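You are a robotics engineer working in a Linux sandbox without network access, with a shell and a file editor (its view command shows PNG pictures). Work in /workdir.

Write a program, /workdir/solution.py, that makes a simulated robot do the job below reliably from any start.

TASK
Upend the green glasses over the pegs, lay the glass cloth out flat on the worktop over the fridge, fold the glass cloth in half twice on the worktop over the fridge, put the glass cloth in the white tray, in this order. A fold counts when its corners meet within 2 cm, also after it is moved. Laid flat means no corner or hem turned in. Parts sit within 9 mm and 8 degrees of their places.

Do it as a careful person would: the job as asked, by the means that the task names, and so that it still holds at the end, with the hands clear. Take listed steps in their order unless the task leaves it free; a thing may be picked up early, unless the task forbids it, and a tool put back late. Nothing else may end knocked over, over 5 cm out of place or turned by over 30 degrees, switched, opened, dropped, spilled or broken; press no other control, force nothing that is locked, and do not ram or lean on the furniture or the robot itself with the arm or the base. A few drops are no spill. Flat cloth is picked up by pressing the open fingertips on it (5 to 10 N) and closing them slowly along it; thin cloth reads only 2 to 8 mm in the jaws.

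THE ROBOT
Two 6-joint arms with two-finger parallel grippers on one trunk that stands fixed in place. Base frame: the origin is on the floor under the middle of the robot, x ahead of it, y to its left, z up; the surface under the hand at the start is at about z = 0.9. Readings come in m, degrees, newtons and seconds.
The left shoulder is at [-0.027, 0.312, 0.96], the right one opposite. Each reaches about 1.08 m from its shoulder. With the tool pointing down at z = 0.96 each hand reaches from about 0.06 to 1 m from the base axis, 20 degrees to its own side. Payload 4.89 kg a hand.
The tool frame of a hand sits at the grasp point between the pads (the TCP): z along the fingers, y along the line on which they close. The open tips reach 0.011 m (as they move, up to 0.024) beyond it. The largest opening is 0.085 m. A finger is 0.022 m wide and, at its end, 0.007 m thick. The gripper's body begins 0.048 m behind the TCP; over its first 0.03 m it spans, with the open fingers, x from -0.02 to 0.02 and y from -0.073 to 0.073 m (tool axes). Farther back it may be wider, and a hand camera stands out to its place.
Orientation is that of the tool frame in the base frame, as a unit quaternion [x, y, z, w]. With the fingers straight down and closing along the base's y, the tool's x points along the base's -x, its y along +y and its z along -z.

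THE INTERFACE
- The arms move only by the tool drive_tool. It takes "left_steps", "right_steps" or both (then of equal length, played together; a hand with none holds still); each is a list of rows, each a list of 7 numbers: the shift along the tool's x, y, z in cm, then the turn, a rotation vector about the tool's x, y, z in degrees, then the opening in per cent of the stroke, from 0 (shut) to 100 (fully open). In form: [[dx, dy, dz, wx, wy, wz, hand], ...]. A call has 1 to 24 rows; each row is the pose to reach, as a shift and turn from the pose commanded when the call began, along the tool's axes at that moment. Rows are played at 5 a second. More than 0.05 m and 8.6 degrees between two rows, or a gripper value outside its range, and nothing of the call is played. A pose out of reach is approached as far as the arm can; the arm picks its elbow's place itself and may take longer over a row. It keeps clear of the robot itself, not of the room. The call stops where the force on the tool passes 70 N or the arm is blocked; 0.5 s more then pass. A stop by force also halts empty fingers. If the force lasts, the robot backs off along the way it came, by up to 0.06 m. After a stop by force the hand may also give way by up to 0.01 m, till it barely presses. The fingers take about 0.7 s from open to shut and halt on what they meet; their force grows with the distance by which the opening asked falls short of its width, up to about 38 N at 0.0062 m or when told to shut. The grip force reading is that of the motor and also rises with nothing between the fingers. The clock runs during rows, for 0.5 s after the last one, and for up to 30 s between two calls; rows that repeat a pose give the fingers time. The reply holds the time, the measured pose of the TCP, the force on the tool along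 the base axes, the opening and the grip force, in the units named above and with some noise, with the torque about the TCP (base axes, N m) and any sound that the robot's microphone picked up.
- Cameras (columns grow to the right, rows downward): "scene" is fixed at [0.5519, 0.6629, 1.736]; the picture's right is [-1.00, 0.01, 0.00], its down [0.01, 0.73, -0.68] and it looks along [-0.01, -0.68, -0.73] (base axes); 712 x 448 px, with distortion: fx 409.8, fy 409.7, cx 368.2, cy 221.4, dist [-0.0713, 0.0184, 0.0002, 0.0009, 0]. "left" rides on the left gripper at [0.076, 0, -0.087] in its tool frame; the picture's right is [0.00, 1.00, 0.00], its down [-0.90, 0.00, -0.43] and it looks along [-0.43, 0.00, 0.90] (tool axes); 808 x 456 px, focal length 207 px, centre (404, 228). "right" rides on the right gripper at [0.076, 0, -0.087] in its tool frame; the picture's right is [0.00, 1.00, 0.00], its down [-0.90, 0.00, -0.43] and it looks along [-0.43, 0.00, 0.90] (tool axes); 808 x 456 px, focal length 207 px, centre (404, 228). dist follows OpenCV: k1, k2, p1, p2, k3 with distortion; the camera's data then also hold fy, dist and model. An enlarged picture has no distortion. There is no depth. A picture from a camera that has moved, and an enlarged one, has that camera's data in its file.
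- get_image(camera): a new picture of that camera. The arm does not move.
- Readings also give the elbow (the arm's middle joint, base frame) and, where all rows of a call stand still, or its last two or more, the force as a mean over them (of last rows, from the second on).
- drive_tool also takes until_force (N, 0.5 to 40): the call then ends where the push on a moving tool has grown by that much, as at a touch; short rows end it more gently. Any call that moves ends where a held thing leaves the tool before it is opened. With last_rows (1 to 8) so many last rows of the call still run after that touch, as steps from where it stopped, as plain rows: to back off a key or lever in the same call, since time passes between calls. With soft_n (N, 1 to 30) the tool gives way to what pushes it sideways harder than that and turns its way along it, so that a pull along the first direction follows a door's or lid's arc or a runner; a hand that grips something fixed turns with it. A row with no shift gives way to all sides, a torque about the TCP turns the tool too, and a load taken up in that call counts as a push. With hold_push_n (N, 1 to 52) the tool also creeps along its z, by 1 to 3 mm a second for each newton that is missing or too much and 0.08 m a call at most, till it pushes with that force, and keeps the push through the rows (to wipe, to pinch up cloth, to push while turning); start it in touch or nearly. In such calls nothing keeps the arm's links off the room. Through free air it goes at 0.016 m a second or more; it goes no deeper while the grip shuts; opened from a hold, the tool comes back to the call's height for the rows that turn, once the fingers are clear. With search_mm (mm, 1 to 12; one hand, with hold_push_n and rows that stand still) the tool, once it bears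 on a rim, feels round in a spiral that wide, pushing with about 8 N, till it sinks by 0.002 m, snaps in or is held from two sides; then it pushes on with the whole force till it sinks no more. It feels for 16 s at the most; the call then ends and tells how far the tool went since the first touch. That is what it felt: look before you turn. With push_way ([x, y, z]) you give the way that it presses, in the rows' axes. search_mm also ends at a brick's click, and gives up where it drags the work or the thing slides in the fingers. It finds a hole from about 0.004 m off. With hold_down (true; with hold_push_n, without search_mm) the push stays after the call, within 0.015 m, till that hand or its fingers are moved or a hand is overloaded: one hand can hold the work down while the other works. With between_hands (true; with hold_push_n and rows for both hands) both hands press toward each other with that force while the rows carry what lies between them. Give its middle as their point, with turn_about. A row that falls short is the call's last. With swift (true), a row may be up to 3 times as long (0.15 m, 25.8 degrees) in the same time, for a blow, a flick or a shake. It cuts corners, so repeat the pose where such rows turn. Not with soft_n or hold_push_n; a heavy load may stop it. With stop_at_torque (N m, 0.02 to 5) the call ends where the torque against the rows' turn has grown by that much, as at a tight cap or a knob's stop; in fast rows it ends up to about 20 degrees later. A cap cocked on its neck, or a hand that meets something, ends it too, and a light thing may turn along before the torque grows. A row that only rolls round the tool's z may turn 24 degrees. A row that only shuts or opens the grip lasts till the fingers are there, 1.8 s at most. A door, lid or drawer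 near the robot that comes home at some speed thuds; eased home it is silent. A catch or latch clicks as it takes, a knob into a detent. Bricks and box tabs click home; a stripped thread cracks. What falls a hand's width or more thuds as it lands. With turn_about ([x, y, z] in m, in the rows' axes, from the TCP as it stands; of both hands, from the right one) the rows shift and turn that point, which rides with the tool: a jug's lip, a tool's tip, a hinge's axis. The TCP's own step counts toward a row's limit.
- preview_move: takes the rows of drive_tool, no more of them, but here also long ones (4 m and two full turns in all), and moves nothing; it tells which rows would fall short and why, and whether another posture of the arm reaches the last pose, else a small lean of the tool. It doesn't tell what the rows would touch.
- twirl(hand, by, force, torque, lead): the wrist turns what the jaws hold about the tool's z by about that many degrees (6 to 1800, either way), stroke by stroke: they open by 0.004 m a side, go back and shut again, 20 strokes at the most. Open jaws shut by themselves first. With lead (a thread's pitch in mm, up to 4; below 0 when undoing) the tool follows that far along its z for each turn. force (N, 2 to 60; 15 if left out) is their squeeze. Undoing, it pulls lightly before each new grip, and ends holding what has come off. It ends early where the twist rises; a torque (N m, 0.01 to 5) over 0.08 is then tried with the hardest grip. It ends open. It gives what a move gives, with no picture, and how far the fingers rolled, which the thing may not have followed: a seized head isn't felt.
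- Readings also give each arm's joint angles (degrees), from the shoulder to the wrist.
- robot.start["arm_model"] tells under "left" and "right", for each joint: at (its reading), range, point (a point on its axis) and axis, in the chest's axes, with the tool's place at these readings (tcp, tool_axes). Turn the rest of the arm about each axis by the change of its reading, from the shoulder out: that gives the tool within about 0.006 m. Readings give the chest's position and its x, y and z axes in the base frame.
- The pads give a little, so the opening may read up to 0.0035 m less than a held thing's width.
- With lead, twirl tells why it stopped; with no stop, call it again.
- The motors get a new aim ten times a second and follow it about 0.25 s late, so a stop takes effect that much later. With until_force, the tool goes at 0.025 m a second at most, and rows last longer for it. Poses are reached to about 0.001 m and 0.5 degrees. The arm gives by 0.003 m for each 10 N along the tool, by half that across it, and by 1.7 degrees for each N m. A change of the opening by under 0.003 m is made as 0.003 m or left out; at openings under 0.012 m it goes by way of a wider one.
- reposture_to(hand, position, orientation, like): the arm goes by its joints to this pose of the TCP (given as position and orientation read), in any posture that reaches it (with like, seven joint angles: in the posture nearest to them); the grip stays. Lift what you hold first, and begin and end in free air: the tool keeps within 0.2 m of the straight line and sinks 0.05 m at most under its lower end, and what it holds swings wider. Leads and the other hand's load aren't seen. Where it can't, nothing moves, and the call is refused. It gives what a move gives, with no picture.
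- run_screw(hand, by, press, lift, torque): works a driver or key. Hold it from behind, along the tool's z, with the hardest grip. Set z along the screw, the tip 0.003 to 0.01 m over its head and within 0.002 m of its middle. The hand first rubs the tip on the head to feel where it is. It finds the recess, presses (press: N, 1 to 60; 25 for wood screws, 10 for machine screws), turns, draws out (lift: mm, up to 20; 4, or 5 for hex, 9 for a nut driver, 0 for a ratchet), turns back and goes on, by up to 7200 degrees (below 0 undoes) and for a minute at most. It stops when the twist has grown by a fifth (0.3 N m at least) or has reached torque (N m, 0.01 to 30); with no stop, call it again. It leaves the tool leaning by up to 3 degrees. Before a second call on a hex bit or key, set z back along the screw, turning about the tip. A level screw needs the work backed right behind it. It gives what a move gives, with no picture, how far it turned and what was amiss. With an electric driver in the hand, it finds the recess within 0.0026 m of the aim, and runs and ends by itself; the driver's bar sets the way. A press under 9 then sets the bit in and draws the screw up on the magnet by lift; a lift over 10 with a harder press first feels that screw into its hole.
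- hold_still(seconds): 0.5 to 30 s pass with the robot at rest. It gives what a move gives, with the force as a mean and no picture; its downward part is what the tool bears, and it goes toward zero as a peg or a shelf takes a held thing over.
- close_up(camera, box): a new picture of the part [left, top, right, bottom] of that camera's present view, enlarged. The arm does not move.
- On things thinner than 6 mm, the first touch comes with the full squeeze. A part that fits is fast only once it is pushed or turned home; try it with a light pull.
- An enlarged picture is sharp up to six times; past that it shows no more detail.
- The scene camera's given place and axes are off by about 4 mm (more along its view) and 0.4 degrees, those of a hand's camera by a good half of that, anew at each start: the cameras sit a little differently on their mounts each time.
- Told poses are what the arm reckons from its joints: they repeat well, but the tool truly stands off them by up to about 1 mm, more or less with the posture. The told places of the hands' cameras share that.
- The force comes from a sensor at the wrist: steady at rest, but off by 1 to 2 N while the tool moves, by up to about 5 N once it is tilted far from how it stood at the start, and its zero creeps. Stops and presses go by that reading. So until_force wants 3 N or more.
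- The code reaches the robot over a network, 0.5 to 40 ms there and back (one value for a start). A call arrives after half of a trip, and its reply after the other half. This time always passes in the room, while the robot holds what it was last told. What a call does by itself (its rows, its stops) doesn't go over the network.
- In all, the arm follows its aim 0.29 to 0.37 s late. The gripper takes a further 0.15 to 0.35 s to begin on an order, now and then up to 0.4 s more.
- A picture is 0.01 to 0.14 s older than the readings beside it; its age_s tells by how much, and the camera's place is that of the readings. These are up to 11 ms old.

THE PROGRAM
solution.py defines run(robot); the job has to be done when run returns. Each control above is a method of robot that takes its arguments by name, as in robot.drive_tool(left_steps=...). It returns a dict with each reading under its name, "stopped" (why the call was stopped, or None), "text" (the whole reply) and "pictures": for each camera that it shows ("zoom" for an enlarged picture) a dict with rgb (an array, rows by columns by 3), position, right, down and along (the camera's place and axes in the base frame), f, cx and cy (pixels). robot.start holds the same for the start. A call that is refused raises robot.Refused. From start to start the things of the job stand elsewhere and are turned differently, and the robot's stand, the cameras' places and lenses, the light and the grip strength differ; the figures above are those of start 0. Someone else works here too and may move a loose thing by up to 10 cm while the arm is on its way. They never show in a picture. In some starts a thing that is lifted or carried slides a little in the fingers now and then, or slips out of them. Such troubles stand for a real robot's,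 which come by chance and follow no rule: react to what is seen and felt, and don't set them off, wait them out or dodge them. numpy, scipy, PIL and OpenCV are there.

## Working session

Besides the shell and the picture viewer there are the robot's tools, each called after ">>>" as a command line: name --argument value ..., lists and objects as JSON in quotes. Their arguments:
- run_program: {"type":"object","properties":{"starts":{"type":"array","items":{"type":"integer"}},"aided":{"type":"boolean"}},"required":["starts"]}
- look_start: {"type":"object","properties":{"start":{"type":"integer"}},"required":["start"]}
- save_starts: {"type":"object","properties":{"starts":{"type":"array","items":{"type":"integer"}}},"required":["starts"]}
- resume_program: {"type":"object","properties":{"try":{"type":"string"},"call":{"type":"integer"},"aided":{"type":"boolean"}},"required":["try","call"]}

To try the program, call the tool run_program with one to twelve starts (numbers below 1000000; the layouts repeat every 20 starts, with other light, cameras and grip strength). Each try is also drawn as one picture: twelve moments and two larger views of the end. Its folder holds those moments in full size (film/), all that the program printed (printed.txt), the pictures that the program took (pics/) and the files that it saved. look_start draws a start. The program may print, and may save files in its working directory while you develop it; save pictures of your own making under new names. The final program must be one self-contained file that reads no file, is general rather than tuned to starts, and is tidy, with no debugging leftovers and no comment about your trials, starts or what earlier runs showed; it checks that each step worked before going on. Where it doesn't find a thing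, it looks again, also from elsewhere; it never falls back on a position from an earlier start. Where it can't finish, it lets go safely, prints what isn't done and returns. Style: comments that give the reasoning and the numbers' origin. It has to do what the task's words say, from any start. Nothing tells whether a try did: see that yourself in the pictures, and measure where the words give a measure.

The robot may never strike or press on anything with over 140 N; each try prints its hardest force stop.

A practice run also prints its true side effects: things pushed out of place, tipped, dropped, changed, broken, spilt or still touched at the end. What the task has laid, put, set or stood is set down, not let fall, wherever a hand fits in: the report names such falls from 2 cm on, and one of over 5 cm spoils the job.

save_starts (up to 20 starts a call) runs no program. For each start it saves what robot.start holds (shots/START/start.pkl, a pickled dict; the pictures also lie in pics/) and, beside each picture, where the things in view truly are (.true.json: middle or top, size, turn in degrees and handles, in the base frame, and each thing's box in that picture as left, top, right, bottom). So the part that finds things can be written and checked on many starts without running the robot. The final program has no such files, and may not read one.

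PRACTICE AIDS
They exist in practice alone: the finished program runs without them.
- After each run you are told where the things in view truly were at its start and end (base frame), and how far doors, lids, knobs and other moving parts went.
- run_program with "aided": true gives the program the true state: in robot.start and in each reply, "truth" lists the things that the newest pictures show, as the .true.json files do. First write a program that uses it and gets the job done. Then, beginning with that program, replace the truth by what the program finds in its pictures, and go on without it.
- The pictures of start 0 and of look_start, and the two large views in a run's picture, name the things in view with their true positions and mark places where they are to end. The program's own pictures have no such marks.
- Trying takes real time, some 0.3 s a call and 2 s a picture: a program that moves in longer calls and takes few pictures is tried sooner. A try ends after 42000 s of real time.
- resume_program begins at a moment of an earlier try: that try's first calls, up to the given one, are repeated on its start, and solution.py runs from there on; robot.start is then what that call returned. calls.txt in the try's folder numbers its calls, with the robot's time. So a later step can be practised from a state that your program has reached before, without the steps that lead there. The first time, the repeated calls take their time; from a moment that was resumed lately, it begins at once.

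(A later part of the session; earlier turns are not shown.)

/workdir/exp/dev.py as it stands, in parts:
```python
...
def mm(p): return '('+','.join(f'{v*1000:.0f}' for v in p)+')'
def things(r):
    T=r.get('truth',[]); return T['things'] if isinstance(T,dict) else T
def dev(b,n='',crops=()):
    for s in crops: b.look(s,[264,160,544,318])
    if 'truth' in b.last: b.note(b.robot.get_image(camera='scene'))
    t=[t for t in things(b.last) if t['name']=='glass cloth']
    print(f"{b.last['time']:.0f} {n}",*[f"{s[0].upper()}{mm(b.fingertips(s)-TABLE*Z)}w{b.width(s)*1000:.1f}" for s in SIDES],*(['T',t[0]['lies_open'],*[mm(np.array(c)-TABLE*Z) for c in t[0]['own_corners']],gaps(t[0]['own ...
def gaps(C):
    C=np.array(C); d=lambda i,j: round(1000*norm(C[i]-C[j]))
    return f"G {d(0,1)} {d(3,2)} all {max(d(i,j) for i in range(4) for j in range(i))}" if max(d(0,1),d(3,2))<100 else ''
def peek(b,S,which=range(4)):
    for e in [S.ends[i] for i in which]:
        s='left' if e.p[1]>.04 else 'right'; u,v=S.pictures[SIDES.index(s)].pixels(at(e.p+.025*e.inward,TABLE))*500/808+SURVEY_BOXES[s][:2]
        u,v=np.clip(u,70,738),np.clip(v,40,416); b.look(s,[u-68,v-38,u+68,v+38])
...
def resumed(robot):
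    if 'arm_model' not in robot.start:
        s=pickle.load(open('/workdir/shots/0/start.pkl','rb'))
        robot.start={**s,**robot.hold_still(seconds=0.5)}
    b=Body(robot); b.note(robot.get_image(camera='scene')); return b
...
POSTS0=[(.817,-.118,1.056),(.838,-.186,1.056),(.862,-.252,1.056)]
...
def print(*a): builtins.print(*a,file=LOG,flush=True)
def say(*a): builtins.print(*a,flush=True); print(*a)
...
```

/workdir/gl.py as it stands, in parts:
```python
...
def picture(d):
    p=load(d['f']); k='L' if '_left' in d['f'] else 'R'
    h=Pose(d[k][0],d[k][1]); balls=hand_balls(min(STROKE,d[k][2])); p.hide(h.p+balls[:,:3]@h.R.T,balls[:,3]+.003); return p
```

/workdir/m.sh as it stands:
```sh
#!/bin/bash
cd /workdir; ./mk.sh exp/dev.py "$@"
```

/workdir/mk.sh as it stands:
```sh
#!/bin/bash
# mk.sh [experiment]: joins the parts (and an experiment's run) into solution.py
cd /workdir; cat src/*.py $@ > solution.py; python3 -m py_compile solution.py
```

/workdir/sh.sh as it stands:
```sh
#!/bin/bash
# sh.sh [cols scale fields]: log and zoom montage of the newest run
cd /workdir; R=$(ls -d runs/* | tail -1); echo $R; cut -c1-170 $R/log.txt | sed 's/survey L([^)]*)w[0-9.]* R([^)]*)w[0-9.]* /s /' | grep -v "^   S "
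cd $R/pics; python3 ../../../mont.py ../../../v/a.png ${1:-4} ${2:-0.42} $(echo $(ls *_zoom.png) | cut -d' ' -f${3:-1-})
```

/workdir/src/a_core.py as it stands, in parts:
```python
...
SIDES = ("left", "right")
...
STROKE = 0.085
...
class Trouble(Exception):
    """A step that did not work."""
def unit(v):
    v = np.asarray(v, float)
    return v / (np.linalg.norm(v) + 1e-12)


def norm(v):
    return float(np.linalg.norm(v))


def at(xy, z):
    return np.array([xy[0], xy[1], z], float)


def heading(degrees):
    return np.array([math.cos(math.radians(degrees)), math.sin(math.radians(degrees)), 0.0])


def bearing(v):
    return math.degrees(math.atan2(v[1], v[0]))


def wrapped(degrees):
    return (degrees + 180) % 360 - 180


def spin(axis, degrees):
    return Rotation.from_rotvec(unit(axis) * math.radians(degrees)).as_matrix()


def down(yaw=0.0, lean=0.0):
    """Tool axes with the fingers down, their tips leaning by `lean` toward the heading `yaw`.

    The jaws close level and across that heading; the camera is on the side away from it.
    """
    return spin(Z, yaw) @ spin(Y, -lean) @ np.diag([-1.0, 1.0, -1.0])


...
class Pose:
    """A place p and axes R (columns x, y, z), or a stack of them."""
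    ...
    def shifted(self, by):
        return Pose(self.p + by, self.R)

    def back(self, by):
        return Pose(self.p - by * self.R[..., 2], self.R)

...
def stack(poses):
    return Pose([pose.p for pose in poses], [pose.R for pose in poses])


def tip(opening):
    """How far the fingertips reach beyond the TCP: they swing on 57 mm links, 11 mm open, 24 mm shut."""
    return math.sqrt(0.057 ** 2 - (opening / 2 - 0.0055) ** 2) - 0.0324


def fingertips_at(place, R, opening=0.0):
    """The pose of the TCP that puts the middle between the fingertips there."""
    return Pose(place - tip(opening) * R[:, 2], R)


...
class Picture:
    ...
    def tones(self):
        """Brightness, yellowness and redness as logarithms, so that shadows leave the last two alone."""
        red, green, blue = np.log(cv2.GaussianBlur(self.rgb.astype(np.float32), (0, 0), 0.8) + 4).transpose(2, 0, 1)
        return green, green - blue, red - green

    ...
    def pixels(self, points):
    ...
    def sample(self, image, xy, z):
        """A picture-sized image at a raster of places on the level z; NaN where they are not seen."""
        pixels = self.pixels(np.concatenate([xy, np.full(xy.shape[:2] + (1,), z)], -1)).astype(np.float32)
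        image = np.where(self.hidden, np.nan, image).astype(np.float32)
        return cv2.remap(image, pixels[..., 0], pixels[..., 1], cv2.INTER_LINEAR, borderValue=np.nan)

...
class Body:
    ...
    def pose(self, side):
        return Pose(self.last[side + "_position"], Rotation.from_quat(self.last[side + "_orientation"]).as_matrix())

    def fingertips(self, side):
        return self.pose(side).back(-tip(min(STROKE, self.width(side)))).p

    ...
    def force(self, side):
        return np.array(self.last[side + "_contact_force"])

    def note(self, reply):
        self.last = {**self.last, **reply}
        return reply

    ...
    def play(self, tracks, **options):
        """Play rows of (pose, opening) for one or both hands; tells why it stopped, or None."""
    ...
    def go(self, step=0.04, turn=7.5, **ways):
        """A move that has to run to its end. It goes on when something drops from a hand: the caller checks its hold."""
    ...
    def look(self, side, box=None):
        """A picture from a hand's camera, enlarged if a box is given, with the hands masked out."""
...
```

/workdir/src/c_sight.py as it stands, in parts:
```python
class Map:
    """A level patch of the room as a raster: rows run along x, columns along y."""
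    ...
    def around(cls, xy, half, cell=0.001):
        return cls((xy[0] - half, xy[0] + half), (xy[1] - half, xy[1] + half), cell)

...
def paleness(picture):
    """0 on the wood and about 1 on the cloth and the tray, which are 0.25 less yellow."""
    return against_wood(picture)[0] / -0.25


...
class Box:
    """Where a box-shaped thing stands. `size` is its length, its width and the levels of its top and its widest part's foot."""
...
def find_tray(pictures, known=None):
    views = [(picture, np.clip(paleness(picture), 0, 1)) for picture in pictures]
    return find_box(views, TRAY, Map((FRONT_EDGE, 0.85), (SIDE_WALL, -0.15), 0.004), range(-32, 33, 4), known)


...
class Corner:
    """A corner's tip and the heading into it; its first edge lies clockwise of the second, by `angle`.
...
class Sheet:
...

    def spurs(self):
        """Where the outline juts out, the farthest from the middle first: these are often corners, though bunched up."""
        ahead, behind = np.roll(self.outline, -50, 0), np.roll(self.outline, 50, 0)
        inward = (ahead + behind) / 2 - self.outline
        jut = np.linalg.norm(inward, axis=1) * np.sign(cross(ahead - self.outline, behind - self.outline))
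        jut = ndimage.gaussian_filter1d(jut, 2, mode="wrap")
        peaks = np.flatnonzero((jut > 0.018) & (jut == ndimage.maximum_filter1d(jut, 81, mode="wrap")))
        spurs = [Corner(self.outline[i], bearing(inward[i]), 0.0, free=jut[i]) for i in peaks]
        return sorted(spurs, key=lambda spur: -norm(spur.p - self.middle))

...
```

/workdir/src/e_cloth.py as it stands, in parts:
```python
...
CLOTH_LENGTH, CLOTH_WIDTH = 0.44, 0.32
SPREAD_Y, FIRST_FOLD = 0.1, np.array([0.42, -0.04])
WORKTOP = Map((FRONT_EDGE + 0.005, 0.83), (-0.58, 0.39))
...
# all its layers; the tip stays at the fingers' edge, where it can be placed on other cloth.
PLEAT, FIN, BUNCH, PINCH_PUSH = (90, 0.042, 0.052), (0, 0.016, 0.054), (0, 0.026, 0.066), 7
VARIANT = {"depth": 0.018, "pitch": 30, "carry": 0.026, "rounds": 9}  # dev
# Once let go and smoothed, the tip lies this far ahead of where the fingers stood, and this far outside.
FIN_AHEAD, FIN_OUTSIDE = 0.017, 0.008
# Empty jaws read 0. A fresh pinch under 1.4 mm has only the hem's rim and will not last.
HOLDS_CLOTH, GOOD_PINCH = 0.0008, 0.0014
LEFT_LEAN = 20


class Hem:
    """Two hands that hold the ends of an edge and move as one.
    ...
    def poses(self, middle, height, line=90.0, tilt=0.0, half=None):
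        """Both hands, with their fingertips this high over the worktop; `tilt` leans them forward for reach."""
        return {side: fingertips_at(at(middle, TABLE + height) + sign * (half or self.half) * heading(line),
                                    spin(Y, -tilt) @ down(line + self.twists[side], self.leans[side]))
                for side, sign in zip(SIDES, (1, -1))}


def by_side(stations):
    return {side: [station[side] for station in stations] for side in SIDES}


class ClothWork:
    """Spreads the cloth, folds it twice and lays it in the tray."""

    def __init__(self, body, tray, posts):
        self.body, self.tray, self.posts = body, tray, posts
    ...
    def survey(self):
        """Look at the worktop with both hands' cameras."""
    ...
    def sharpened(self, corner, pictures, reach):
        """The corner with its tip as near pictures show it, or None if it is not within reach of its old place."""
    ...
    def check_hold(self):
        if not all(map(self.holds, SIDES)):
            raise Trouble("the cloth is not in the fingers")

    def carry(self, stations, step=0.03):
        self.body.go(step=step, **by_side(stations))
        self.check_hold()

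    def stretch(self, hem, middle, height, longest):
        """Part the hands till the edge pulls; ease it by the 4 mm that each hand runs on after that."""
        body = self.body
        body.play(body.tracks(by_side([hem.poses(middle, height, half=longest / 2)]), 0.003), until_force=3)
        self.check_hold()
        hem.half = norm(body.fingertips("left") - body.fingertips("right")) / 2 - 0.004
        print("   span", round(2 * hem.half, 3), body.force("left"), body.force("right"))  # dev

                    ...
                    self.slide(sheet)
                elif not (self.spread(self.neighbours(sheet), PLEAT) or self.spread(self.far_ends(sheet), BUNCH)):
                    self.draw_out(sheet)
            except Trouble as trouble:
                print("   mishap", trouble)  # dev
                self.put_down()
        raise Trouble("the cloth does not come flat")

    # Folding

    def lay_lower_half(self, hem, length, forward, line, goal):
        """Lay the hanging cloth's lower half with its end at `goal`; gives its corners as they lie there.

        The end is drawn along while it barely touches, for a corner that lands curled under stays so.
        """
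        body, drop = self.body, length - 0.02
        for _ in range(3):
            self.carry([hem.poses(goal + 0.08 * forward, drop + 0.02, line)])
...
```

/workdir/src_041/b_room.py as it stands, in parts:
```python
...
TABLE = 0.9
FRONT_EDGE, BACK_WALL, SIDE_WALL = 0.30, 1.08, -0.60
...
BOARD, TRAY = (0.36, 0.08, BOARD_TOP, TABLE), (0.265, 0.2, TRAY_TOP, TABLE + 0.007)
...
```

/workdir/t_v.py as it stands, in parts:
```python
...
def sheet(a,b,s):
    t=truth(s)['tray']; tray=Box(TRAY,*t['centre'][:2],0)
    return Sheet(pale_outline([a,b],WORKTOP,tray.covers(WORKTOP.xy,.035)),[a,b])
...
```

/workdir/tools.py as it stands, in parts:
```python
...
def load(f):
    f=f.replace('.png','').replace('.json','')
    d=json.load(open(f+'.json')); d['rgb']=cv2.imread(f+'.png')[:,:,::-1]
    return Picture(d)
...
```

```bash
cd /workdir; python3 mont.py v/a.png 2 0.8 runs/043_start32/pics/273_left.png runs/043_start32/pics/274_right.png $(ls runs/043_start32/pics/*_zoom.png | tail -2); cat mont.py
```

```text
import sys,cv2,numpy as np
# mont.py out cols scale files...
out,cols,scale=sys.argv[1],int(sys.argv[2]),float(sys.argv[3])
ims=[]
for f in sys.argv[4:]:
    im=cv2.imread(f)
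    im=cv2.resize(im,None,fx=scale,fy=scale,interpolation=cv2.INTER_AREA if scale<1 else cv2.INTER_CUBIC)
    cv2.putText(im,f.split('/')[-1][:-4],(4,14),0,0.45,(0,255,255),1); ims.append(im)
h=max(i.shape[0] for i in ims); w=max(i.shape[1] for i in ims)
ims=[cv2.copyMakeBorder(i,0,h-i.shape[0],0,w-i.shape[1],0) for i in ims]
while len(ims)%cols: ims.append(ims[0]*0)
cv2.imwrite(out,np.vstack([np.hstack(ims[i:i+cols]) for i in range(0,len(ims),cols)]))
```

View /workdir/v/a.png

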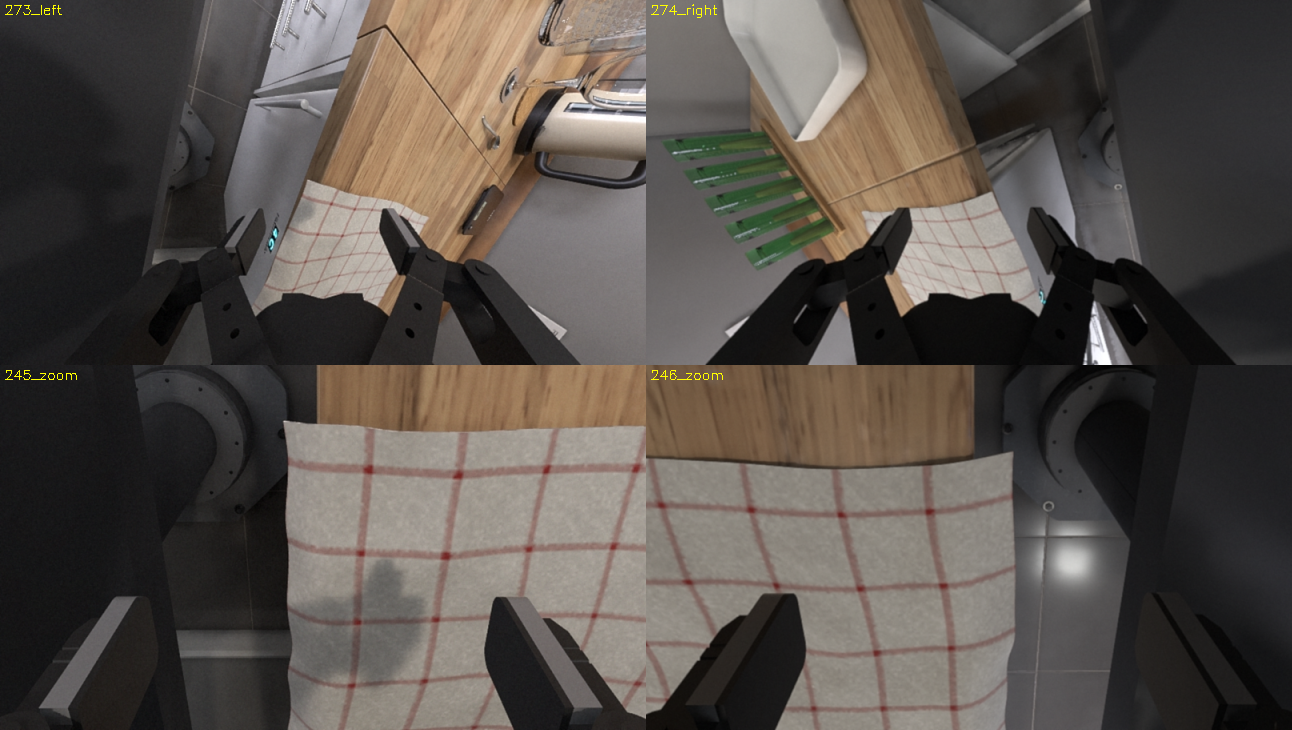

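```bash
cd /workdir; cp -r src src_045; python3 - <<'E'
from tools import *
for n,y in ((245,.22),(246,-.21)):
    p=load(f'runs/043_start32/pics/{n}_zoom.png'); print(p.p.round(3))
    for name,xy in (('cloth',(.32,y*.9)),('hem',(.29,y*.9)),('wood',(.33,y*1.15)),('floor',(.27,y*.9)),('floor2',(.28,y*1.15))):
        a=Map.around(xy,.004); print(name,[round(float(np.nanmedian(p.sample(t,a.xy,.9))),2) for t in (*p.tones,paleness(p))])
p=load('runs/043_start32/pics/246_zoom.png'); print([round(float(t[247,533]),2) for t in (*p.tones,paleness(p))])
E
grep -n "SURVEY_BOXES\|LOOKOUTS" src/*.py exp/dev.py | cut -c1-110
```

```text
[0.301 0.274 1.095]
cloth [4.99, 0.06, 0.08, 0.02]
hem [5.0, 0.04, 0.04, 0.1]
wood [4.64, 0.28, 0.26, -0.86]
floor [3.51, 0.01, 0.03, 0.23]
floor2 [3.64, -0.03, 0.02, 0.39]
[ 0.299 -0.275  1.098]
cloth [4.7, 0.07, 0.16, 0.56]
hem [4.88, 0.05, 0.06, 0.63]
wood [4.49, 0.28, 0.23, -0.31]
floor [4.24, -0.01, 0.01, 0.86]
floor2 [3.65, -0.05, -0.01, 1.03]
[5.36, 0.01, 0.0, 0.77]
src/d_glass.py:10:GLASS_LOOKOUTS = Pose([0.63, -0.19, 1.23], down()), Pose([0.73, -0.41, 1.21], down())
src/d_glass.py:59:        for lookout in sorted(GLASS_LOOKOUTS, key=lambda lookout: norm(lookout.p - body.aim[
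src/d_glass.py:192:        body.go(left=[Pose([0.45, 0.2, 1.22], down(-30, 20)), LOOKOUTS["left"]])
src/e_cloth.py:8:LOOKOUTS = {"left": Pose([0.57, 0.21, 1.26], down()), "right": Pose([0.56, -0.23, 1.25], down
src/e_cloth.py:9:SURVEY_BOXES = {"left": [104, 0, 604, 282], "right": [204, 0, 704, 282]}
src/e_cloth.py:63:                halfway = raised.toward(LOOKOUTS[side], 0.5)
src/e_cloth.py:64:                ways[side] = [raised, Pose(halfway.p, spin(Z, turn) @ halfway.R), LOOKOUTS[s
src/e_cloth.py:73:        pictures = [body.look(side, SURVEY_BOXES[side]) for side in SIDES]
exp/dev.py:18:        s='left' if e.p[1]>.04 else 'right'; u,v=S.pictures[SIDES.index(s)].pixels(at(e.p+.025*e
```

```bash
cd /workdir; python3 - <<'E'
s=open('src/c_sight.py').read()
s+='''

def steepest_rise(places, profile):
    return float(places[np.argmax(np.nan_to_num(ndimage.gaussian_filter1d(profile, 2, order=1, mode="nearest")))])


def find_overhang(picture, y, outward):
    """The worktop's edge (x), and the hem (x) and side (y) of the cloth's corner that juts over it near y.

    Seen from above, the floor is dark and the wood is yellow. Medians along each line ignore the floor's glints.
    """
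    xs, outs = FRONT_EDGE + np.arange(-0.055, 0.04, 0.0005), np.arange(-0.075, 0.06, 0.0005)
    places = np.stack(np.meshgrid(xs, y + outward * outs, indexing="ij"), -1)
    bright, yellow = [picture.sample(tone, places, TABLE) for tone in picture.tones[:2]]
    edge = steepest_rise(xs, np.median(yellow[:, outs > 0.035], 1))
    side = steepest_rise(outs, np.median(yellow[(xs > edge + 0.002) & (xs < edge + 0.02)], 0))
    hem = steepest_rise(xs, np.median(bright[:, np.abs(outs - side + 0.022) < 0.018], 1))
    return edge, hem, y + outward * side
'''
open('src/c_sight.py','w').write(s)

s=open('src/e_cloth.py').read()
head,rest=s.split("    # Folding\n")
head=head.replace('''SPREAD_Y, FIRST_FOLD = 0.1, np.array([0.42, -0.04])''','''SPREAD_Y = 0.05''')
head=head.replace('''PLEAT, FIN, BUNCH, PINCH_PUSH = (90, 0.042, 0.052), (0, 0.016, 0.054), (0, 0.026, 0.066), 7
VARIANT = {"depth": 0.018, "pitch": 30, "carry": 0.026, "rounds": 9}  # dev
# Once let go and smoothed, the tip lies this far ahead of where the fingers stood, and this far outside.
FIN_AHEAD, FIN_OUTSIDE = 0.017, 0.008
''','''PLEAT, BUNCH, PINCH_PUSH = (90, 0.042, 0.052), (0, 0.026, 0.066), 7
VARIANT = {"rounds": 9}  # dev
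''')
head=head.replace('''LEFT_LEAN = 20
''','''# A hem that juts 18 mm over the worktop's edge droops by only 6 mm, so a finger gets under it. The
# jaws take it 22 mm inside its corners, pointing 35 degrees forward: more, and the elbows fold up.
OVERHANG, GRIP_INSIDE, SCOOP_TILT = 0.018, 0.022, 35
SIGNS = {"left": 1, "right": -1}
''')
head=head.replace('''def by_side(stations):
    return {side: [station[side] for station in stations] for side in SIDES}
''','''def by_side(stations):
    return {side: [station[side] for station in stations] for side in stations[0]}


def lower_finger_at(place, R, opening):
    """The pose that puts the tip of a tilted hand's lower pad there."""
    return fingertips_at(place + opening / 2 * R[:, 1] * np.sign(R[2, 1]), R, opening)
''')
new='''    # Shoving

    def shove(self, presses, pivot, way):
        """Press open fingertips on the cloth and slide it: its layers cling together better than to the wood.

        presses holds each hand's place and yaw; `way` lists where the cloth's point `pivot` goes, and its turn there.
        """
        body = self.body

        def hands(place, turn, level):
            R = spin(Z, turn)
            return {side: fingertips_at(at(place, level[side]) + R @ at(xy - pivot, 0), R @ down(yaw), STROKE)
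                    for side, (xy, yaw) in presses.items()}

        body.opening.update(dict.fromkeys(presses, STROKE))
        body.go(**by_side([hands(pivot, 0, dict.fromkeys(presses, TABLE + up)) for up in (0.07, 0.013)]))
        here, steps = np.r_[pivot, 0.0], [np.r_[pivot, 0.0]] * 7
        for place, turn in way:
            goal = np.r_[place, turn]
            count = math.ceil(max(norm(goal[:2] - here[:2]) / 0.012, abs(turn - here[2]) / (10 - 2.5 * len(presses)), 2))
            steps += list(np.linspace(here, goal, count + 1)[1:])
            here = goal
        steps.append(here)
        for part in np.array_split(steps, math.ceil(len(steps) / 24)):
            level = {side: body.aim[side].back(-tip(STROKE)).p[2] for side in presses}
            tracks = by_side([hands(step[:2], step[2], level) for step in part])
            stopped = body.play({side: [(pose, STROKE) for pose in track] for side, track in tracks.items()}, hold_push_n=4)
            if stopped:
                raise Trouble(stopped)
        dev(body, "shoved")  # dev
        body.go(**{side: body.aim[side].shifted(0.07 * Z) for side in presses})

    def shove_hem(self, ends, goal):
        """Slide the cloth till the middle of its near hem, from ends["right"] to ends["left"], lies square at `goal`."""
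        middle, across = (ends["left"] + ends["right"]) / 2, ends["left"] - ends["right"]
        line, half = bearing(across), norm(across) / 2
        inside = middle + 0.09 * heading(line - 90)[:2]
        if half > 0.13:
            presses = {side: (inside + sign * (half - 0.06) * unit(across), line + 90 + 90 * sign) for side, sign in SIGNS.items()}
        else:
            presses = {"left": (inside, line - 90)}
            self.body.go(right=Pose([0.45, -0.3, 1.2], down(45)))
        self.shove(presses, middle, [(goal, wrapped(90 - line))])

    def jut(self, ends, y, leans):
        """Shove the near hem over the worktop's edge; gives that edge's x and the places of the hem's ends."""
        body, edge = self.body, FRONT_EDGE
        for attempt in range(4):
            half = norm(ends["left"] - ends["right"]) / 2
            if attempt or min(end[0] for end in ends.values()) > edge - OVERHANG / 2:
                # The cloth gives by about 5 mm before it follows the fingers.
                goal, middle = np.array([edge - OVERHANG, y]), (ends["left"] + ends["right"]) / 2
                self.shove_hem(ends, goal + 0.005 * unit(goal - middle) * min(1, norm(goal - middle) / 0.02))
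            body.opening.update(left=STROKE, right=STROKE)
            body.go(**{side: fingertips_at(at((edge + 0.005, y + sign * (half - GRIP_INSIDE)), TABLE + 0.08),
                                           down(-90 * sign, max(leans[side], 0)), STROKE) for side, sign in SIGNS.items()})
            seen = {side: find_overhang(body.look(side, [264, 130, 544, 288]), y + sign * half, sign) for side, sign in SIGNS.items()}
            edge = float(np.mean([found[0] for found in seen.values()]))
            ends = {side: np.array([hem - own + edge, end]) for side, (own, hem, end) in seen.items()}
            dev(body, f"edge {edge:.4f} {mm(ends['left'])} {mm(ends['right'])}")  # dev
            if all(abs(edge - end[0] - OVERHANG) < 0.007 for end in ends.values()):
                return edge, ends
        raise Trouble("the hem does not come to lie over the worktop's edge")

    # Folding

    def scoop(self, ends, y, leans):
        """Take the near hem by its faces at both ends and draw it taut; gives the hands' hold and the depth of the bite."""
        body = self.body
        edge, ends = self.jut(ends, y, leans)
        grips = {side: np.array([edge - 0.004, ends[side][1] - sign * GRIP_INSIDE]) for side, sign in SIGNS.items()}
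        hem = Hem(grips, {"left": -180, "right": 0}, leans)
        axes = {side: pose.R for side, pose in hem.poses(hem.middle, 0, tilt=SCOOP_TILT).items()}

        def fingers(back, up, opening=STROKE):
            return {side: lower_finger_at(at(grips[side] - (back, 0), TABLE + up), axes[side], opening) for side in SIDES}

        # The lower fingers sink in front of the hem, go under it and lift it, 4 mm clear of the edge.
        body.go(**by_side([fingers(0.031, 0.025), fingers(0.031, -0.01)]))
        body.go(step=0.012, **by_side([fingers(0.021, -0.031), fingers(0.005, -0.031)]))
        body.go(step=0.006, **by_side([fingers(0.004, 0), fingers(0, 0.004)]))
        openings = [*np.arange(STROKE - 0.008, 0.012, -0.008), 0, 0, 0]
        body.play({side: [(fingers(0, 0.004, opening)[side], opening) for opening in openings] for side in SIDES})
        dev(body, "scooped", SIDES)  # dev
        self.check_hold()
        self.carry([hem.poses(hem.middle + (0.015, 0), 0.04, tilt=20)], 0.02)
        self.stretch(hem, hem.middle + (0.015, 0), 0.04, 2 * hem.half + 0.06, 20)
        return hem, edge - np.mean([end[0] for end in ends.values()])

    def slip_out(self, opening, by):
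        """Open with the lower finger at rest, and draw the fingers out from under the hem."""
        body = self.body
        lower = {side: body.aim[side].back(-tip(0)) for side in SIDES}
        body.play({side: [(lower_finger_at(pose.p, pose.R, opening), opening)] * 3 for side, pose in lower.items()})
        body.go(step=0.008, **{side: body.aim[side].shifted(by) for side in SIDES})
        body.go(**{side: body.aim[side].shifted(0.08 * Z) for side in SIDES})

    def fold(self, ends, length, y, far, layers):
        """Bring the near hem over the top onto the far one, which is first drawn back to x = `far`, within reach."""
        body, width = self.body, norm(ends["left"] - ends["right"])
        hem, bite = self.scoop(ends, y, dict.fromkeys(SIDES, -8 if width > 0.35 else 0 if width > 0.2 else 12))
        free, goal, line = length - 0.015, np.array([far, hem.middle[1]]), 90.0

        def over(back, up, tilt):
            return hem.poses(goal - back * heading(line - 90)[:2], up, line, tilt)

        # Drawn along at a quarter of its length over the worktop, the cloth trails by 0.9 of that length.
        self.carry([over(0.9 * free, 0.25 * free, 5)], 0.015)
        dev(body, "drawn")  # dev
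        # From here on the hands keep just as far from the crease-to-be as the upper half is long.
        self.carry([over(0.695 * free, 0.373 * free, 8), over(0.485 * free, 0.508 * free, 0)], 0.02)
        lying = {}
        for side, sign in SIGNS.items():
            guess = Corner(goal + (0, sign * width / 2), -135 * sign)
            lying[side] = self.sharpened(guess, [body.look_at(side, guess.p)], 0.05)
        if None in lying.values():
            raise Trouble("the cloth's far corners are not in sight")
        goal, line = (lying["left"].p + lying["right"].p) / 2, bearing(lying["left"].p - lying["right"].p)
        dev(body, "apex")  # dev
        self.carry([over(0.288 * free, 0.356 * free, -15), over(bite + 0.007, 0.04, -35)], 0.02)
        self.carry([over(bite + 0.002, 0.009 + 0.003 * layers, -45)], 0.01)
        dev(body, "down", SIDES)  # dev
        self.slip_out(0.024, (0.035, 0, 0.012))
        dev(body, "released")  # dev

    def turn_strip(self, sheet):
        """A quarter turn clockwise, so that the strip's far end sweeps the free side of the worktop."""
        along, half = heading(sheet.yaw + 90)[:2], max(sheet.sides) / 2
        presses = {side: (sheet.middle + sign * (half - 0.065) * along, sheet.yaw + 90) for side, sign in SIGNS.items()}
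        self.shove(presses, sheet.middle, [((FRONT_EDGE + half + 0.02, 0.06), -90 - sheet.yaw)])

    def turn_packet(self, sheet, turn):
        self.body.go(right=Pose([0.45, -0.3, 1.2], down(45)))
        self.shove({"left": (sheet.middle, sheet.yaw - turn / 2)}, sheet.middle, [((0.46, -0.02), turn - sheet.yaw)])

    # Into the tray

    def put_in_tray(self, sheet):
        """Carry the packet by the edge with its loose corners, and lay it in from the tray's far end.

        The wall is right beside the tray, so both hands lean away from it.
        """
        body, tray = self.body, self.tray
        hem, _ = self.scoop(sheet.near_ends(), -0.06, {"left": 24, "right": 0})
        free = max(sheet.sides) - 0.015
        goal = tray.middle - (free / 2 - 0.0075) * tray.axes[0] + 0.004 * tray.axes[1]

        def over(ahead, up, tilt):
            return hem.poses(goal + ahead * tray.axes[0], up, 90 + tray.yaw, tilt)

        self.carry([hem.poses(hem.middle + (0.05, 0), 0.13, tilt=15), hem.poses(hem.middle + (0.15, -0.03), free + 0.06, tilt=15)])
        dev(body, "hanging", SIDES)  # dev
        hem.leans = {"left": 40, "right": -27}
        self.carry([hem.poses((0.52, -0.3), free + 0.06, tilt=25), over(free + 0.012, free + 0.055, 35)])
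        dev(body, "over", SIDES)  # dev
        self.carry([over(free + 0.012, free + 0.02, 35), over(0.6 * free, 0.7 * free, 35), over(0.03, 0.06, 25)], 0.02)
        dev(body, "sinking", SIDES)  # dev
        self.carry([over(0, 0.016, 20)], 0.01)
        dev(body, "laid", SIDES)  # dev
        self.slip_out(0.03, (-0.018, 0, 0.016))
        body.go(left=[body.aim["left"].shifted([0, 0.2, 0.1]), Pose([0.45, 0.15, 1.2], down())])
        body.go(right=[Pose([0.5, -0.4, 1.15], down(60)), Pose([0.54, -0.45, 1.15], down())])
        body.look("right", [204, 20, 604, 245])  # dev
        dev(body, "end")  # dev
'''
head=head.replace('''    def stretch(self, hem, middle, height, longest):
        """Part the hands till the edge pulls; ease it by the 4 mm that each hand runs on after that."""
        body = self.body
        body.play(body.tracks(by_side([hem.poses(middle, height, half=longest / 2)]), 0.003), until_force=3)
        self.check_hold()
        hem.half = norm(body.fingertips("left") - body.fingertips("right")) / 2 - 0.004''','''    def stretch(self, hem, middle, height, longest, tilt=0.0):
        """Part the hands till the edge pulls; ease it by the 3 mm that each hand runs on after that."""
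        body = self.body
        body.play(body.tracks(by_side([hem.poses(middle, height, tilt=tilt, half=longest / 2)]), 0.0022), until_force=3)
        self.check_hold()
        hem.half = norm(body.fingertips("left") - body.fingertips("right")) / 2 - 0.003''')
open('src/e_cloth.py','w').write(head+new)

s=open('src/c_sight.py').read()
s=s.replace('''    def spurs(self):''','''    def near_ends(self):
        return {side: end.p for side, end in zip(SIDES, self.ends)}

    def spurs(self):''')
open('src/c_sight.py','w').write(s)

s=open('src/a_core.py').read()
s+='''
    def look_at(self, side, xy):
        """A picture enlarged four times round a place on the worktop."""
        whole = self.look(side)
        half = np.array(whole.rgb.shape[1::-1]) / 8
        middle = np.clip(whole.pixels(at(xy, TABLE)), half, 7 * half)
        return self.look(side, [*(middle - half), *(middle + half)])
'''
open('src/a_core.py','w').write(s)
E
cat > exp/e33.py <<'E'
def run(robot):
    b=resumed(robot); W=ClothWork(b,Box(TRAY,.49,-.482,0),POSTS0); print([t for t in things(robot.get_image(camera='scene')) if t['name']=='white tray'])
    W.tray=find_tray([b.look('right')]); print(W.tray.middle,W.tray.yaw)
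    try:
        S=W.survey(); W.turn_strip(S); S=W.survey()
        W.fold(S.near_ends(),max(S.sides),.06,.575,2); S=W.survey(); peek(b,S,(2,3))
        W.turn_packet(S,180); S=W.survey(); peek(b,S,(0,1))
        W.put_in_tray(S)
    except Exception as e:
        say('TROUBLE',repr(e)[:100],round(b.last['time'])); print(traceback.format_exc()[-900:]); print(b.last['text'][:300]); dev(b,'trouble')
E
./m.sh exp/e33.py
```

```text
(no output)
```

>>> resume_program --try "runs/045_start32" --call 277 --aided true

```text
start 32: the program crashed; ended at 494 s after 49 calls; force stops 0; side effects: none; picture: runs/046_start32/film.png
truly, at the start (base frame, m): peg board middle [0.829, -0.344, 0.947], turned -73.0 degrees; green juice glass middle [0.687, -0.064, 0.97], turned -99.0 degrees; green juice glass middle [0.682, -0.258, 0.97], turned -96.0 degrees; green juice glass middle [0.675, -0.36, 0.97], turned -98.0 degrees; green juice glass middle [0.681, -0.441, 0.97], turned -104.0 degrees; green juice glass middle [0.697, -0.538, 0.97], turned -88.0 degrees; glass cloth middle [0.473, -0.271, 0.916], its own corners [[0.364, -0.347, 0.901], [0.594, -0.36, 0.903], [0.588, -0.198, 0.901], [0.357, -0.215, 0.901]], 28% lying open; worktop over the fridge top [0.57, 0.06, 0.9], turned -90.0 degrees; cloth tray top [0.49, -0.482, 0.904], turned -2.0 degrees; white tray middle [0.49, -0.482, 0.915], turned -2.0 degrees
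truly, at the end (base frame, m): peg board middle [0.829, -0.344, 0.947], turned -73.0 degrees; green juice glass middle [0.786, -0.21, 0.986], turned -82.0 degrees; green juice glass middle [0.827, -0.342, 0.986], turned -44.0 degrees; green juice glass middle [0.848, -0.41, 0.986], turned -151.0 degrees; green juice glass middle [0.869, -0.479, 0.986], turned 164.0 degrees; green juice glass middle [0.804, -0.276, 0.986], turned 119.0 degrees; glass cloth middle [0.386, 0.156, 0.876], its own corners [[0.294, 0.123, 0.735], [0.552, 0.046, 0.901], [0.558, 0.036, 0.902], [0.287, 0.134, 0.741]], 36% lying open; worktop over the fridge top [0.57, 0.06, 0.9], turned -90.0 degrees; cloth tray top [0.49, -0.482, 0.904], turned -2.0 degrees
truly, parts that move: kitchen scale tare button slides from 0 (shut) to 2 (open) mm: -0 at the start, -0 to -0 on the way, -0 at the end; kettle switch turns from 0 (shut) to 14 (open) degrees: 0 at the start, 0 to 0 on the way, 0 at the end; fridge wall switch turns from 0 (shut) to 14 (open) degrees: -0 at the start, -0 to -0 on the way, -0 at the end
TROUBLE Trouble('the right hand fell short') 494
Traceback (most recent call last):
  File "solution.py", line 1485, in run
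    W.fold(S.near_ends(),max(S.sides),.06,.575,2); S=W.survey(); peek(b,S,(2,3))
    ~~~~~~^^^^^^^^^^^^^^^^^^^^^^^^^^^^^^^^^^^^^^^
  File "solution.py", line 1369, in fold
    hem, bite = self.scoop(ends, y, dict.fromkeys(SIDES, -8 if width > 0.35 else 0 if width > 0.2 else 12))
                ~~~~~~~~~~^^^^^^^^^^^^^^^^^^^^^^^^^^^^^^^^^^^^^^^^^^^^^^^^^^^^^^^^^^^^^^^^^^^^^^^^^^^^^^^^^
  File "solution.py", line 1338, in scoop
    edge, ends = self.jut(ends, y, leans)
                 ~~~~~~~~^^^^^^^^^^^^^^^^
  File "solution.py", line 1323, in jut
    body.go(**{side: fingertips_at(at((edge + 0.005, y + sign * (half - GRIP_INSIDE)), TABLE + 0.08),
    ~~~~~~~^^^^^^^^^^^^^^^^^^^^^^^^^^^^^^^^^^^^^^^^^^^^^^^^^^^^^^^^^^^^^^^^^^^^^^^^^^^^^^^^^^^^^^^^^^
  File "solution.py", line 322, in go
    raise Trouble(stopped)
<run_path>.Trouble: the right hand fell short

During handling of the above exception, another exception occurred:

Traceback (most recent call last):
  File "solution.py", line 1489, in run
    say('TROUBLE',repr(e)[:100],round(b.last['time'])); print(traceback.format_exc()[-900:]); print(b.last['text'][:300]); dev(b,'trouble')
                                                              ^^^^^^^^^
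NameError: name 'traceback' is not defined. Did you forget to import 'traceback'?
```

```bash
cd /workdir; echo "import traceback" >> exp/dev.py; cut -c1-220 runs/046_start32/log.txt
```

```text
[{'name': 'white tray', 'centre': [0.49, -0.482, 0.915], 'size': [0.265, 0.2, 0.03], 'yaw': -2.0, 'tilt': 0, 'foot_top_z': [0.9, 0.93]}]
[ 0.487 -0.481] -1.8190994607121178
   S 0.492 (440,153,440,152) (435,-222)43S89 (594,214)-136S89 (441,218)-47L90
421 survey L(570,211,335)w0.0 R(560,-230,326)w0.0 T 0.52 (590,-225,1) (589,205,1) (596,216,1) (589,-222,3) 
431 shoved L(696,61,2)w85.2 R(385,60,2)w85.2 T 0.5 (326,-34,1) (746,71,1) (758,67,1) (330,-23,3) 
   S 0.47 (150,440,151,422) (325,-36)48L88 (756,65)152S93 (715,212)-121L86
436 survey L(569,211,334)w0.0 R(559,-229,325)w0.0 T 0.51 (325,-36,1) (746,70,1) (758,67,1) (330,-26,3) 
444 shoved L(368,61,2)w85.6 R(450,-299,275)w0.0 T 0.52 (308,-32,1) (736,59,1) (747,53,1) (312,-22,3) 
449 edge 0.2450 (299,89) (297,-29) L(304,113,78)w85.2 R(305,7,78)w85.2 T 0.52 (308,-32,1) (736,59,1) (747,53,1) (312,-22,3) 
459 shoved L(311,62,2)w85.2 R(449,-299,288)w85.2 T 0.47 (297,5,-58) (661,48,1) (671,41,1) (267,13,-41) 
464 edge 0.2450 (276,74) (262,-16) L(251,97,80)w85.2 R(250,23,78)w85.2 T 0.47 (298,7,-62) (661,48,1) (671,41,1) (284,16,-55) 
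474 shoved L(313,64,0)w86.0 R(450,-299,288)w85.2 T 0.41 (296,52,-106) (603,47,1) (612,38,2) (284,67,-98) 
479 edge 0.2450 (274,74) (263,-9) L(248,86,74)w85.2 R(251,35,84)w85.2 T 0.4 (298,67,-121) (604,47,1) (612,38,1) (289,78,-115) 
489 shoved L(313,63,2)w85.6 R(450,-299,288)w85.2 T 0.36 (301,108,-154) (554,45,1) (560,36,2) (287,123,-150) 
TROUBLE Trouble('the right hand fell short') 494
```

View /workdir/runs/046_start32/film.png

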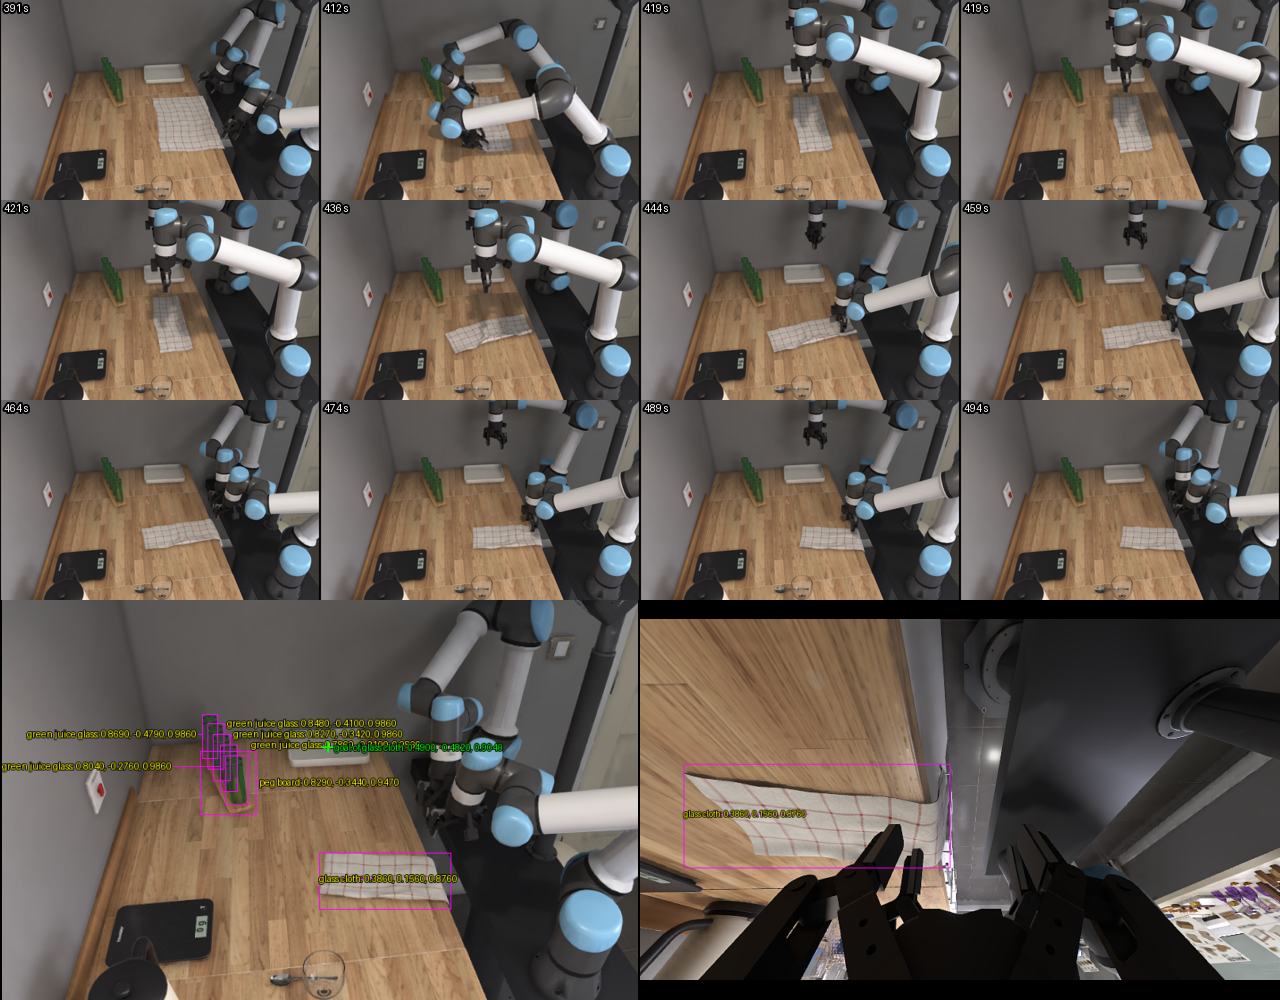

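```bash
cd /workdir; ./sh.sh 3 0.53 1-6 > /dev/null
```

```text
(no output)
```

View /workdir/v/a.png

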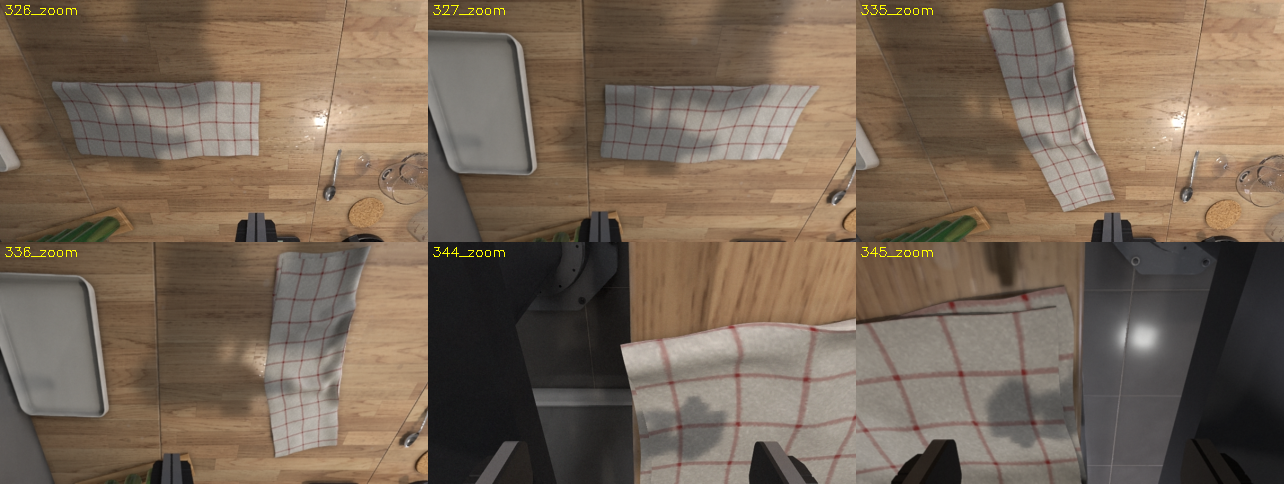

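```bash
cd /workdir; cat > exp/e34.py <<'E'
def T(b):
    b.note(b.robot.get_image(camera='scene'))
    return np.array([t for t in things(b.last) if t['name']=='glass cloth'][0]['own_corners'])
def run(robot):
    b=resumed(robot); W=ClothWork(b,Box(TRAY,.49,-.482,0),POSTS0)
    mid=np.array([.515,-.004])
    def hands(m,z,op): return {s:fingertips_at(at(m+(0,sg*.155),z[s]),down(90),op) for s,sg in SIGNS.items()}
    for push,d,step,op in ((4,(.05,0),.012,STROKE),(10,(-.05,0),.012,STROKE),(2,(.05,0),.012,STROKE),(4,(-.05,0),.004,STROKE),(4,(0,.05),.012,STROKE),(10,(0,-.05),.012,STROKE)):
        b.opening.update(left=op,right=op); C0=T(b); mid=C0[:,:2].mean(0)-(.077,0)
        b.go(**by_side([hands(mid,dict.fromkeys(SIDES,TABLE+u),op) for u in (.06,.013)]))
        b.play({s:[(b.aim[s],op)]*7 for s in SIDES},hold_push_n=push); C1=T(b); f0=[b.force(s) for s in SIDES]; z0=[b.fingertips(s)[2]-TABLE for s in SIDES]
        n=int(.05/step); b.play({s:[(b.aim[s].shifted(at(d,0)*min(i,n)/n),op) for i in range(0,n+2)] for s in SIDES},hold_push_n=push)
        C2=T(b); f1=[b.force(s) for s in SIDES]
        b.go(**{s:b.aim[s].shifted(.05*Z) for s in SIDES}); C3=T(b)
        print(push,d,step,'z',mm(z0),'f',*f0,*f1); print('   ',*map(mm,(C2-C1)[:,:2]),'| tot',*map(mm,(C3-C0)[:,:2]),gaps(C3))
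    W.survey()
E
./m.sh exp/e34.py
```

```text
(no output)
```

>>> resume_program --try "runs/045_start32" --call 277 --aided true

```text
start 32: the program ran to its end; ended at 469 s after 55 calls; force stops 0; side effects: none; picture: runs/047_start32/film.png
truly, at the start (base frame, m): peg board middle [0.829, -0.344, 0.947], turned -73.0 degrees; green juice glass middle [0.687, -0.064, 0.97], turned -99.0 degrees; green juice glass middle [0.682, -0.258, 0.97], turned -96.0 degrees; green juice glass middle [0.675, -0.36, 0.97], turned -98.0 degrees; green juice glass middle [0.681, -0.441, 0.97], turned -104.0 degrees; green juice glass middle [0.697, -0.538, 0.97], turned -88.0 degrees; glass cloth middle [0.473, -0.271, 0.916], its own corners [[0.364, -0.347, 0.901], [0.594, -0.36, 0.903], [0.588, -0.198, 0.901], [0.357, -0.215, 0.901]], 28% lying open; worktop over the fridge top [0.57, 0.06, 0.9], turned -90.0 degrees; cloth tray top [0.49, -0.482, 0.904], turned -2.0 degrees; white tray middle [0.49, -0.482, 0.915], turned -2.0 degrees
truly, at the end (base frame, m): peg board middle [0.829, -0.344, 0.947], turned -73.0 degrees; green juice glass middle [0.786, -0.21, 0.986], turned -82.0 degrees; green juice glass middle [0.827, -0.342, 0.986], turned -44.0 degrees; green juice glass middle [0.848, -0.41, 0.986], turned -151.0 degrees; green juice glass middle [0.869, -0.479, 0.986], turned 164.0 degrees; green juice glass middle [0.804, -0.276, 0.986], turned 119.0 degrees; glass cloth middle [0.467, -0.008, 0.903], its own corners [[0.565, -0.224, 0.901], [0.511, 0.208, 0.901], [0.516, 0.22, 0.901], [0.564, -0.218, 0.903]], 52% lying open; worktop over the fridge top [0.57, 0.06, 0.9], turned -90.0 degrees; cloth tray top [0.49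, -0.482, 0.904], turned -2.0 degrees; small wine glass middle [0.62, 0.495, 0.976], turned -90.0 degrees; teaspoon middle [0.65, 0.415, 0.907], turned -4.0 degrees; white tray middle [0.49, -0.482, 0.915], turned -2.0 degrees; kitchen scale tare button middle [0.864, 0.205, 0.919], slid to -0.0 (shut 0.0, open 0.002)
truly, parts that move: kitchen scale tare button slides from 0 (shut) to 2 (open) mm: -0 at the start, -0 to -0 on the way, -0 at the end; kettle switch turns from 0 (shut) to 14 (open) degrees: 0 at the start, 0 to 0 on the way, 0 at the end
```

```bash
cd /workdir; cut -c1-220 runs/047_start32/log.txt
```

```text
4 (0.05, 0) 0.012 z (6,4) f [0.4 0.  1. ] [ 0.  -1.4  0.7] [-0.6 -0.3  3. ] [-2.4 -1.6  3.8]
    (46,0) (23,0) (22,0) (46,1) | tot (46,0) (23,0) (22,0) (46,1) 
10 (-0.05, 0) 0.012 z (2,2) f [-0.8  0.5  9.9] [-2.1 -2.2 10.3] [ 3.7 -0.4  9.1] [ 2.4 -1.6  9.2]
    (-46,1) (-48,-1) (-47,-1) (-47,1) | tot (-47,0) (-48,0) (-47,0) (-48,-1) 
2 (0.05, 0) 0.012 z (11,10) f [0.8 0.1 1. ] [-0.6 -1.   0.7] [ 0.2 -0.5  0.3] [-0.5 -1.4  0.4]
    (0,0) (0,0) (0,0) (0,0) | tot (0,0) (0,0) (0,0) (0,0) 
4 (-0.05, 0) 0.004 z (3,8) f [ 0.5 -0.4  0.7] [-0.8 -1.3  1. ] [ 2.  -0.2  3.6] [ 1.5 -0.8  5.7]
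    (-26,5) (-49,0) (-49,0) (-25,7) | tot (-26,5) (-50,3) (-50,3) (-25,7) 
4 (0, 0.05) 0.012 z (3,8) f [0.3 0.  0.8] [-0.6 -1.5  0.9] [-0.3 -0.9  3.1] [-0.3 -1.8  1.5]
    (2,44) (-2,50) (-3,51) (2,46) | tot (2,44) (-2,50) (-4,50) (2,46) 
10 (0, -0.05) 0.012 z (2,2) f [1.4 0.7 9.3] [-1.8 -2.9  9.9] [ 0.8  2.6 10. ] [-0.6  1.4  9.3]
    (-1,-47) (-2,-49) (-1,-49) (0,-48) | tot (0,-48) (-1,-50) (-1,-49) (0,-49) 
   S 0.497 (439,154,445,155) (410,-237)49S90 (515,217)-128S90 (360,200)-39L90
469 survey L(570,210,335)w0.0 R(560,-230,325)w0.0 T 0.52 (565,-224,1) (511,208,1) (516,220,1) (564,-218,3) 
```

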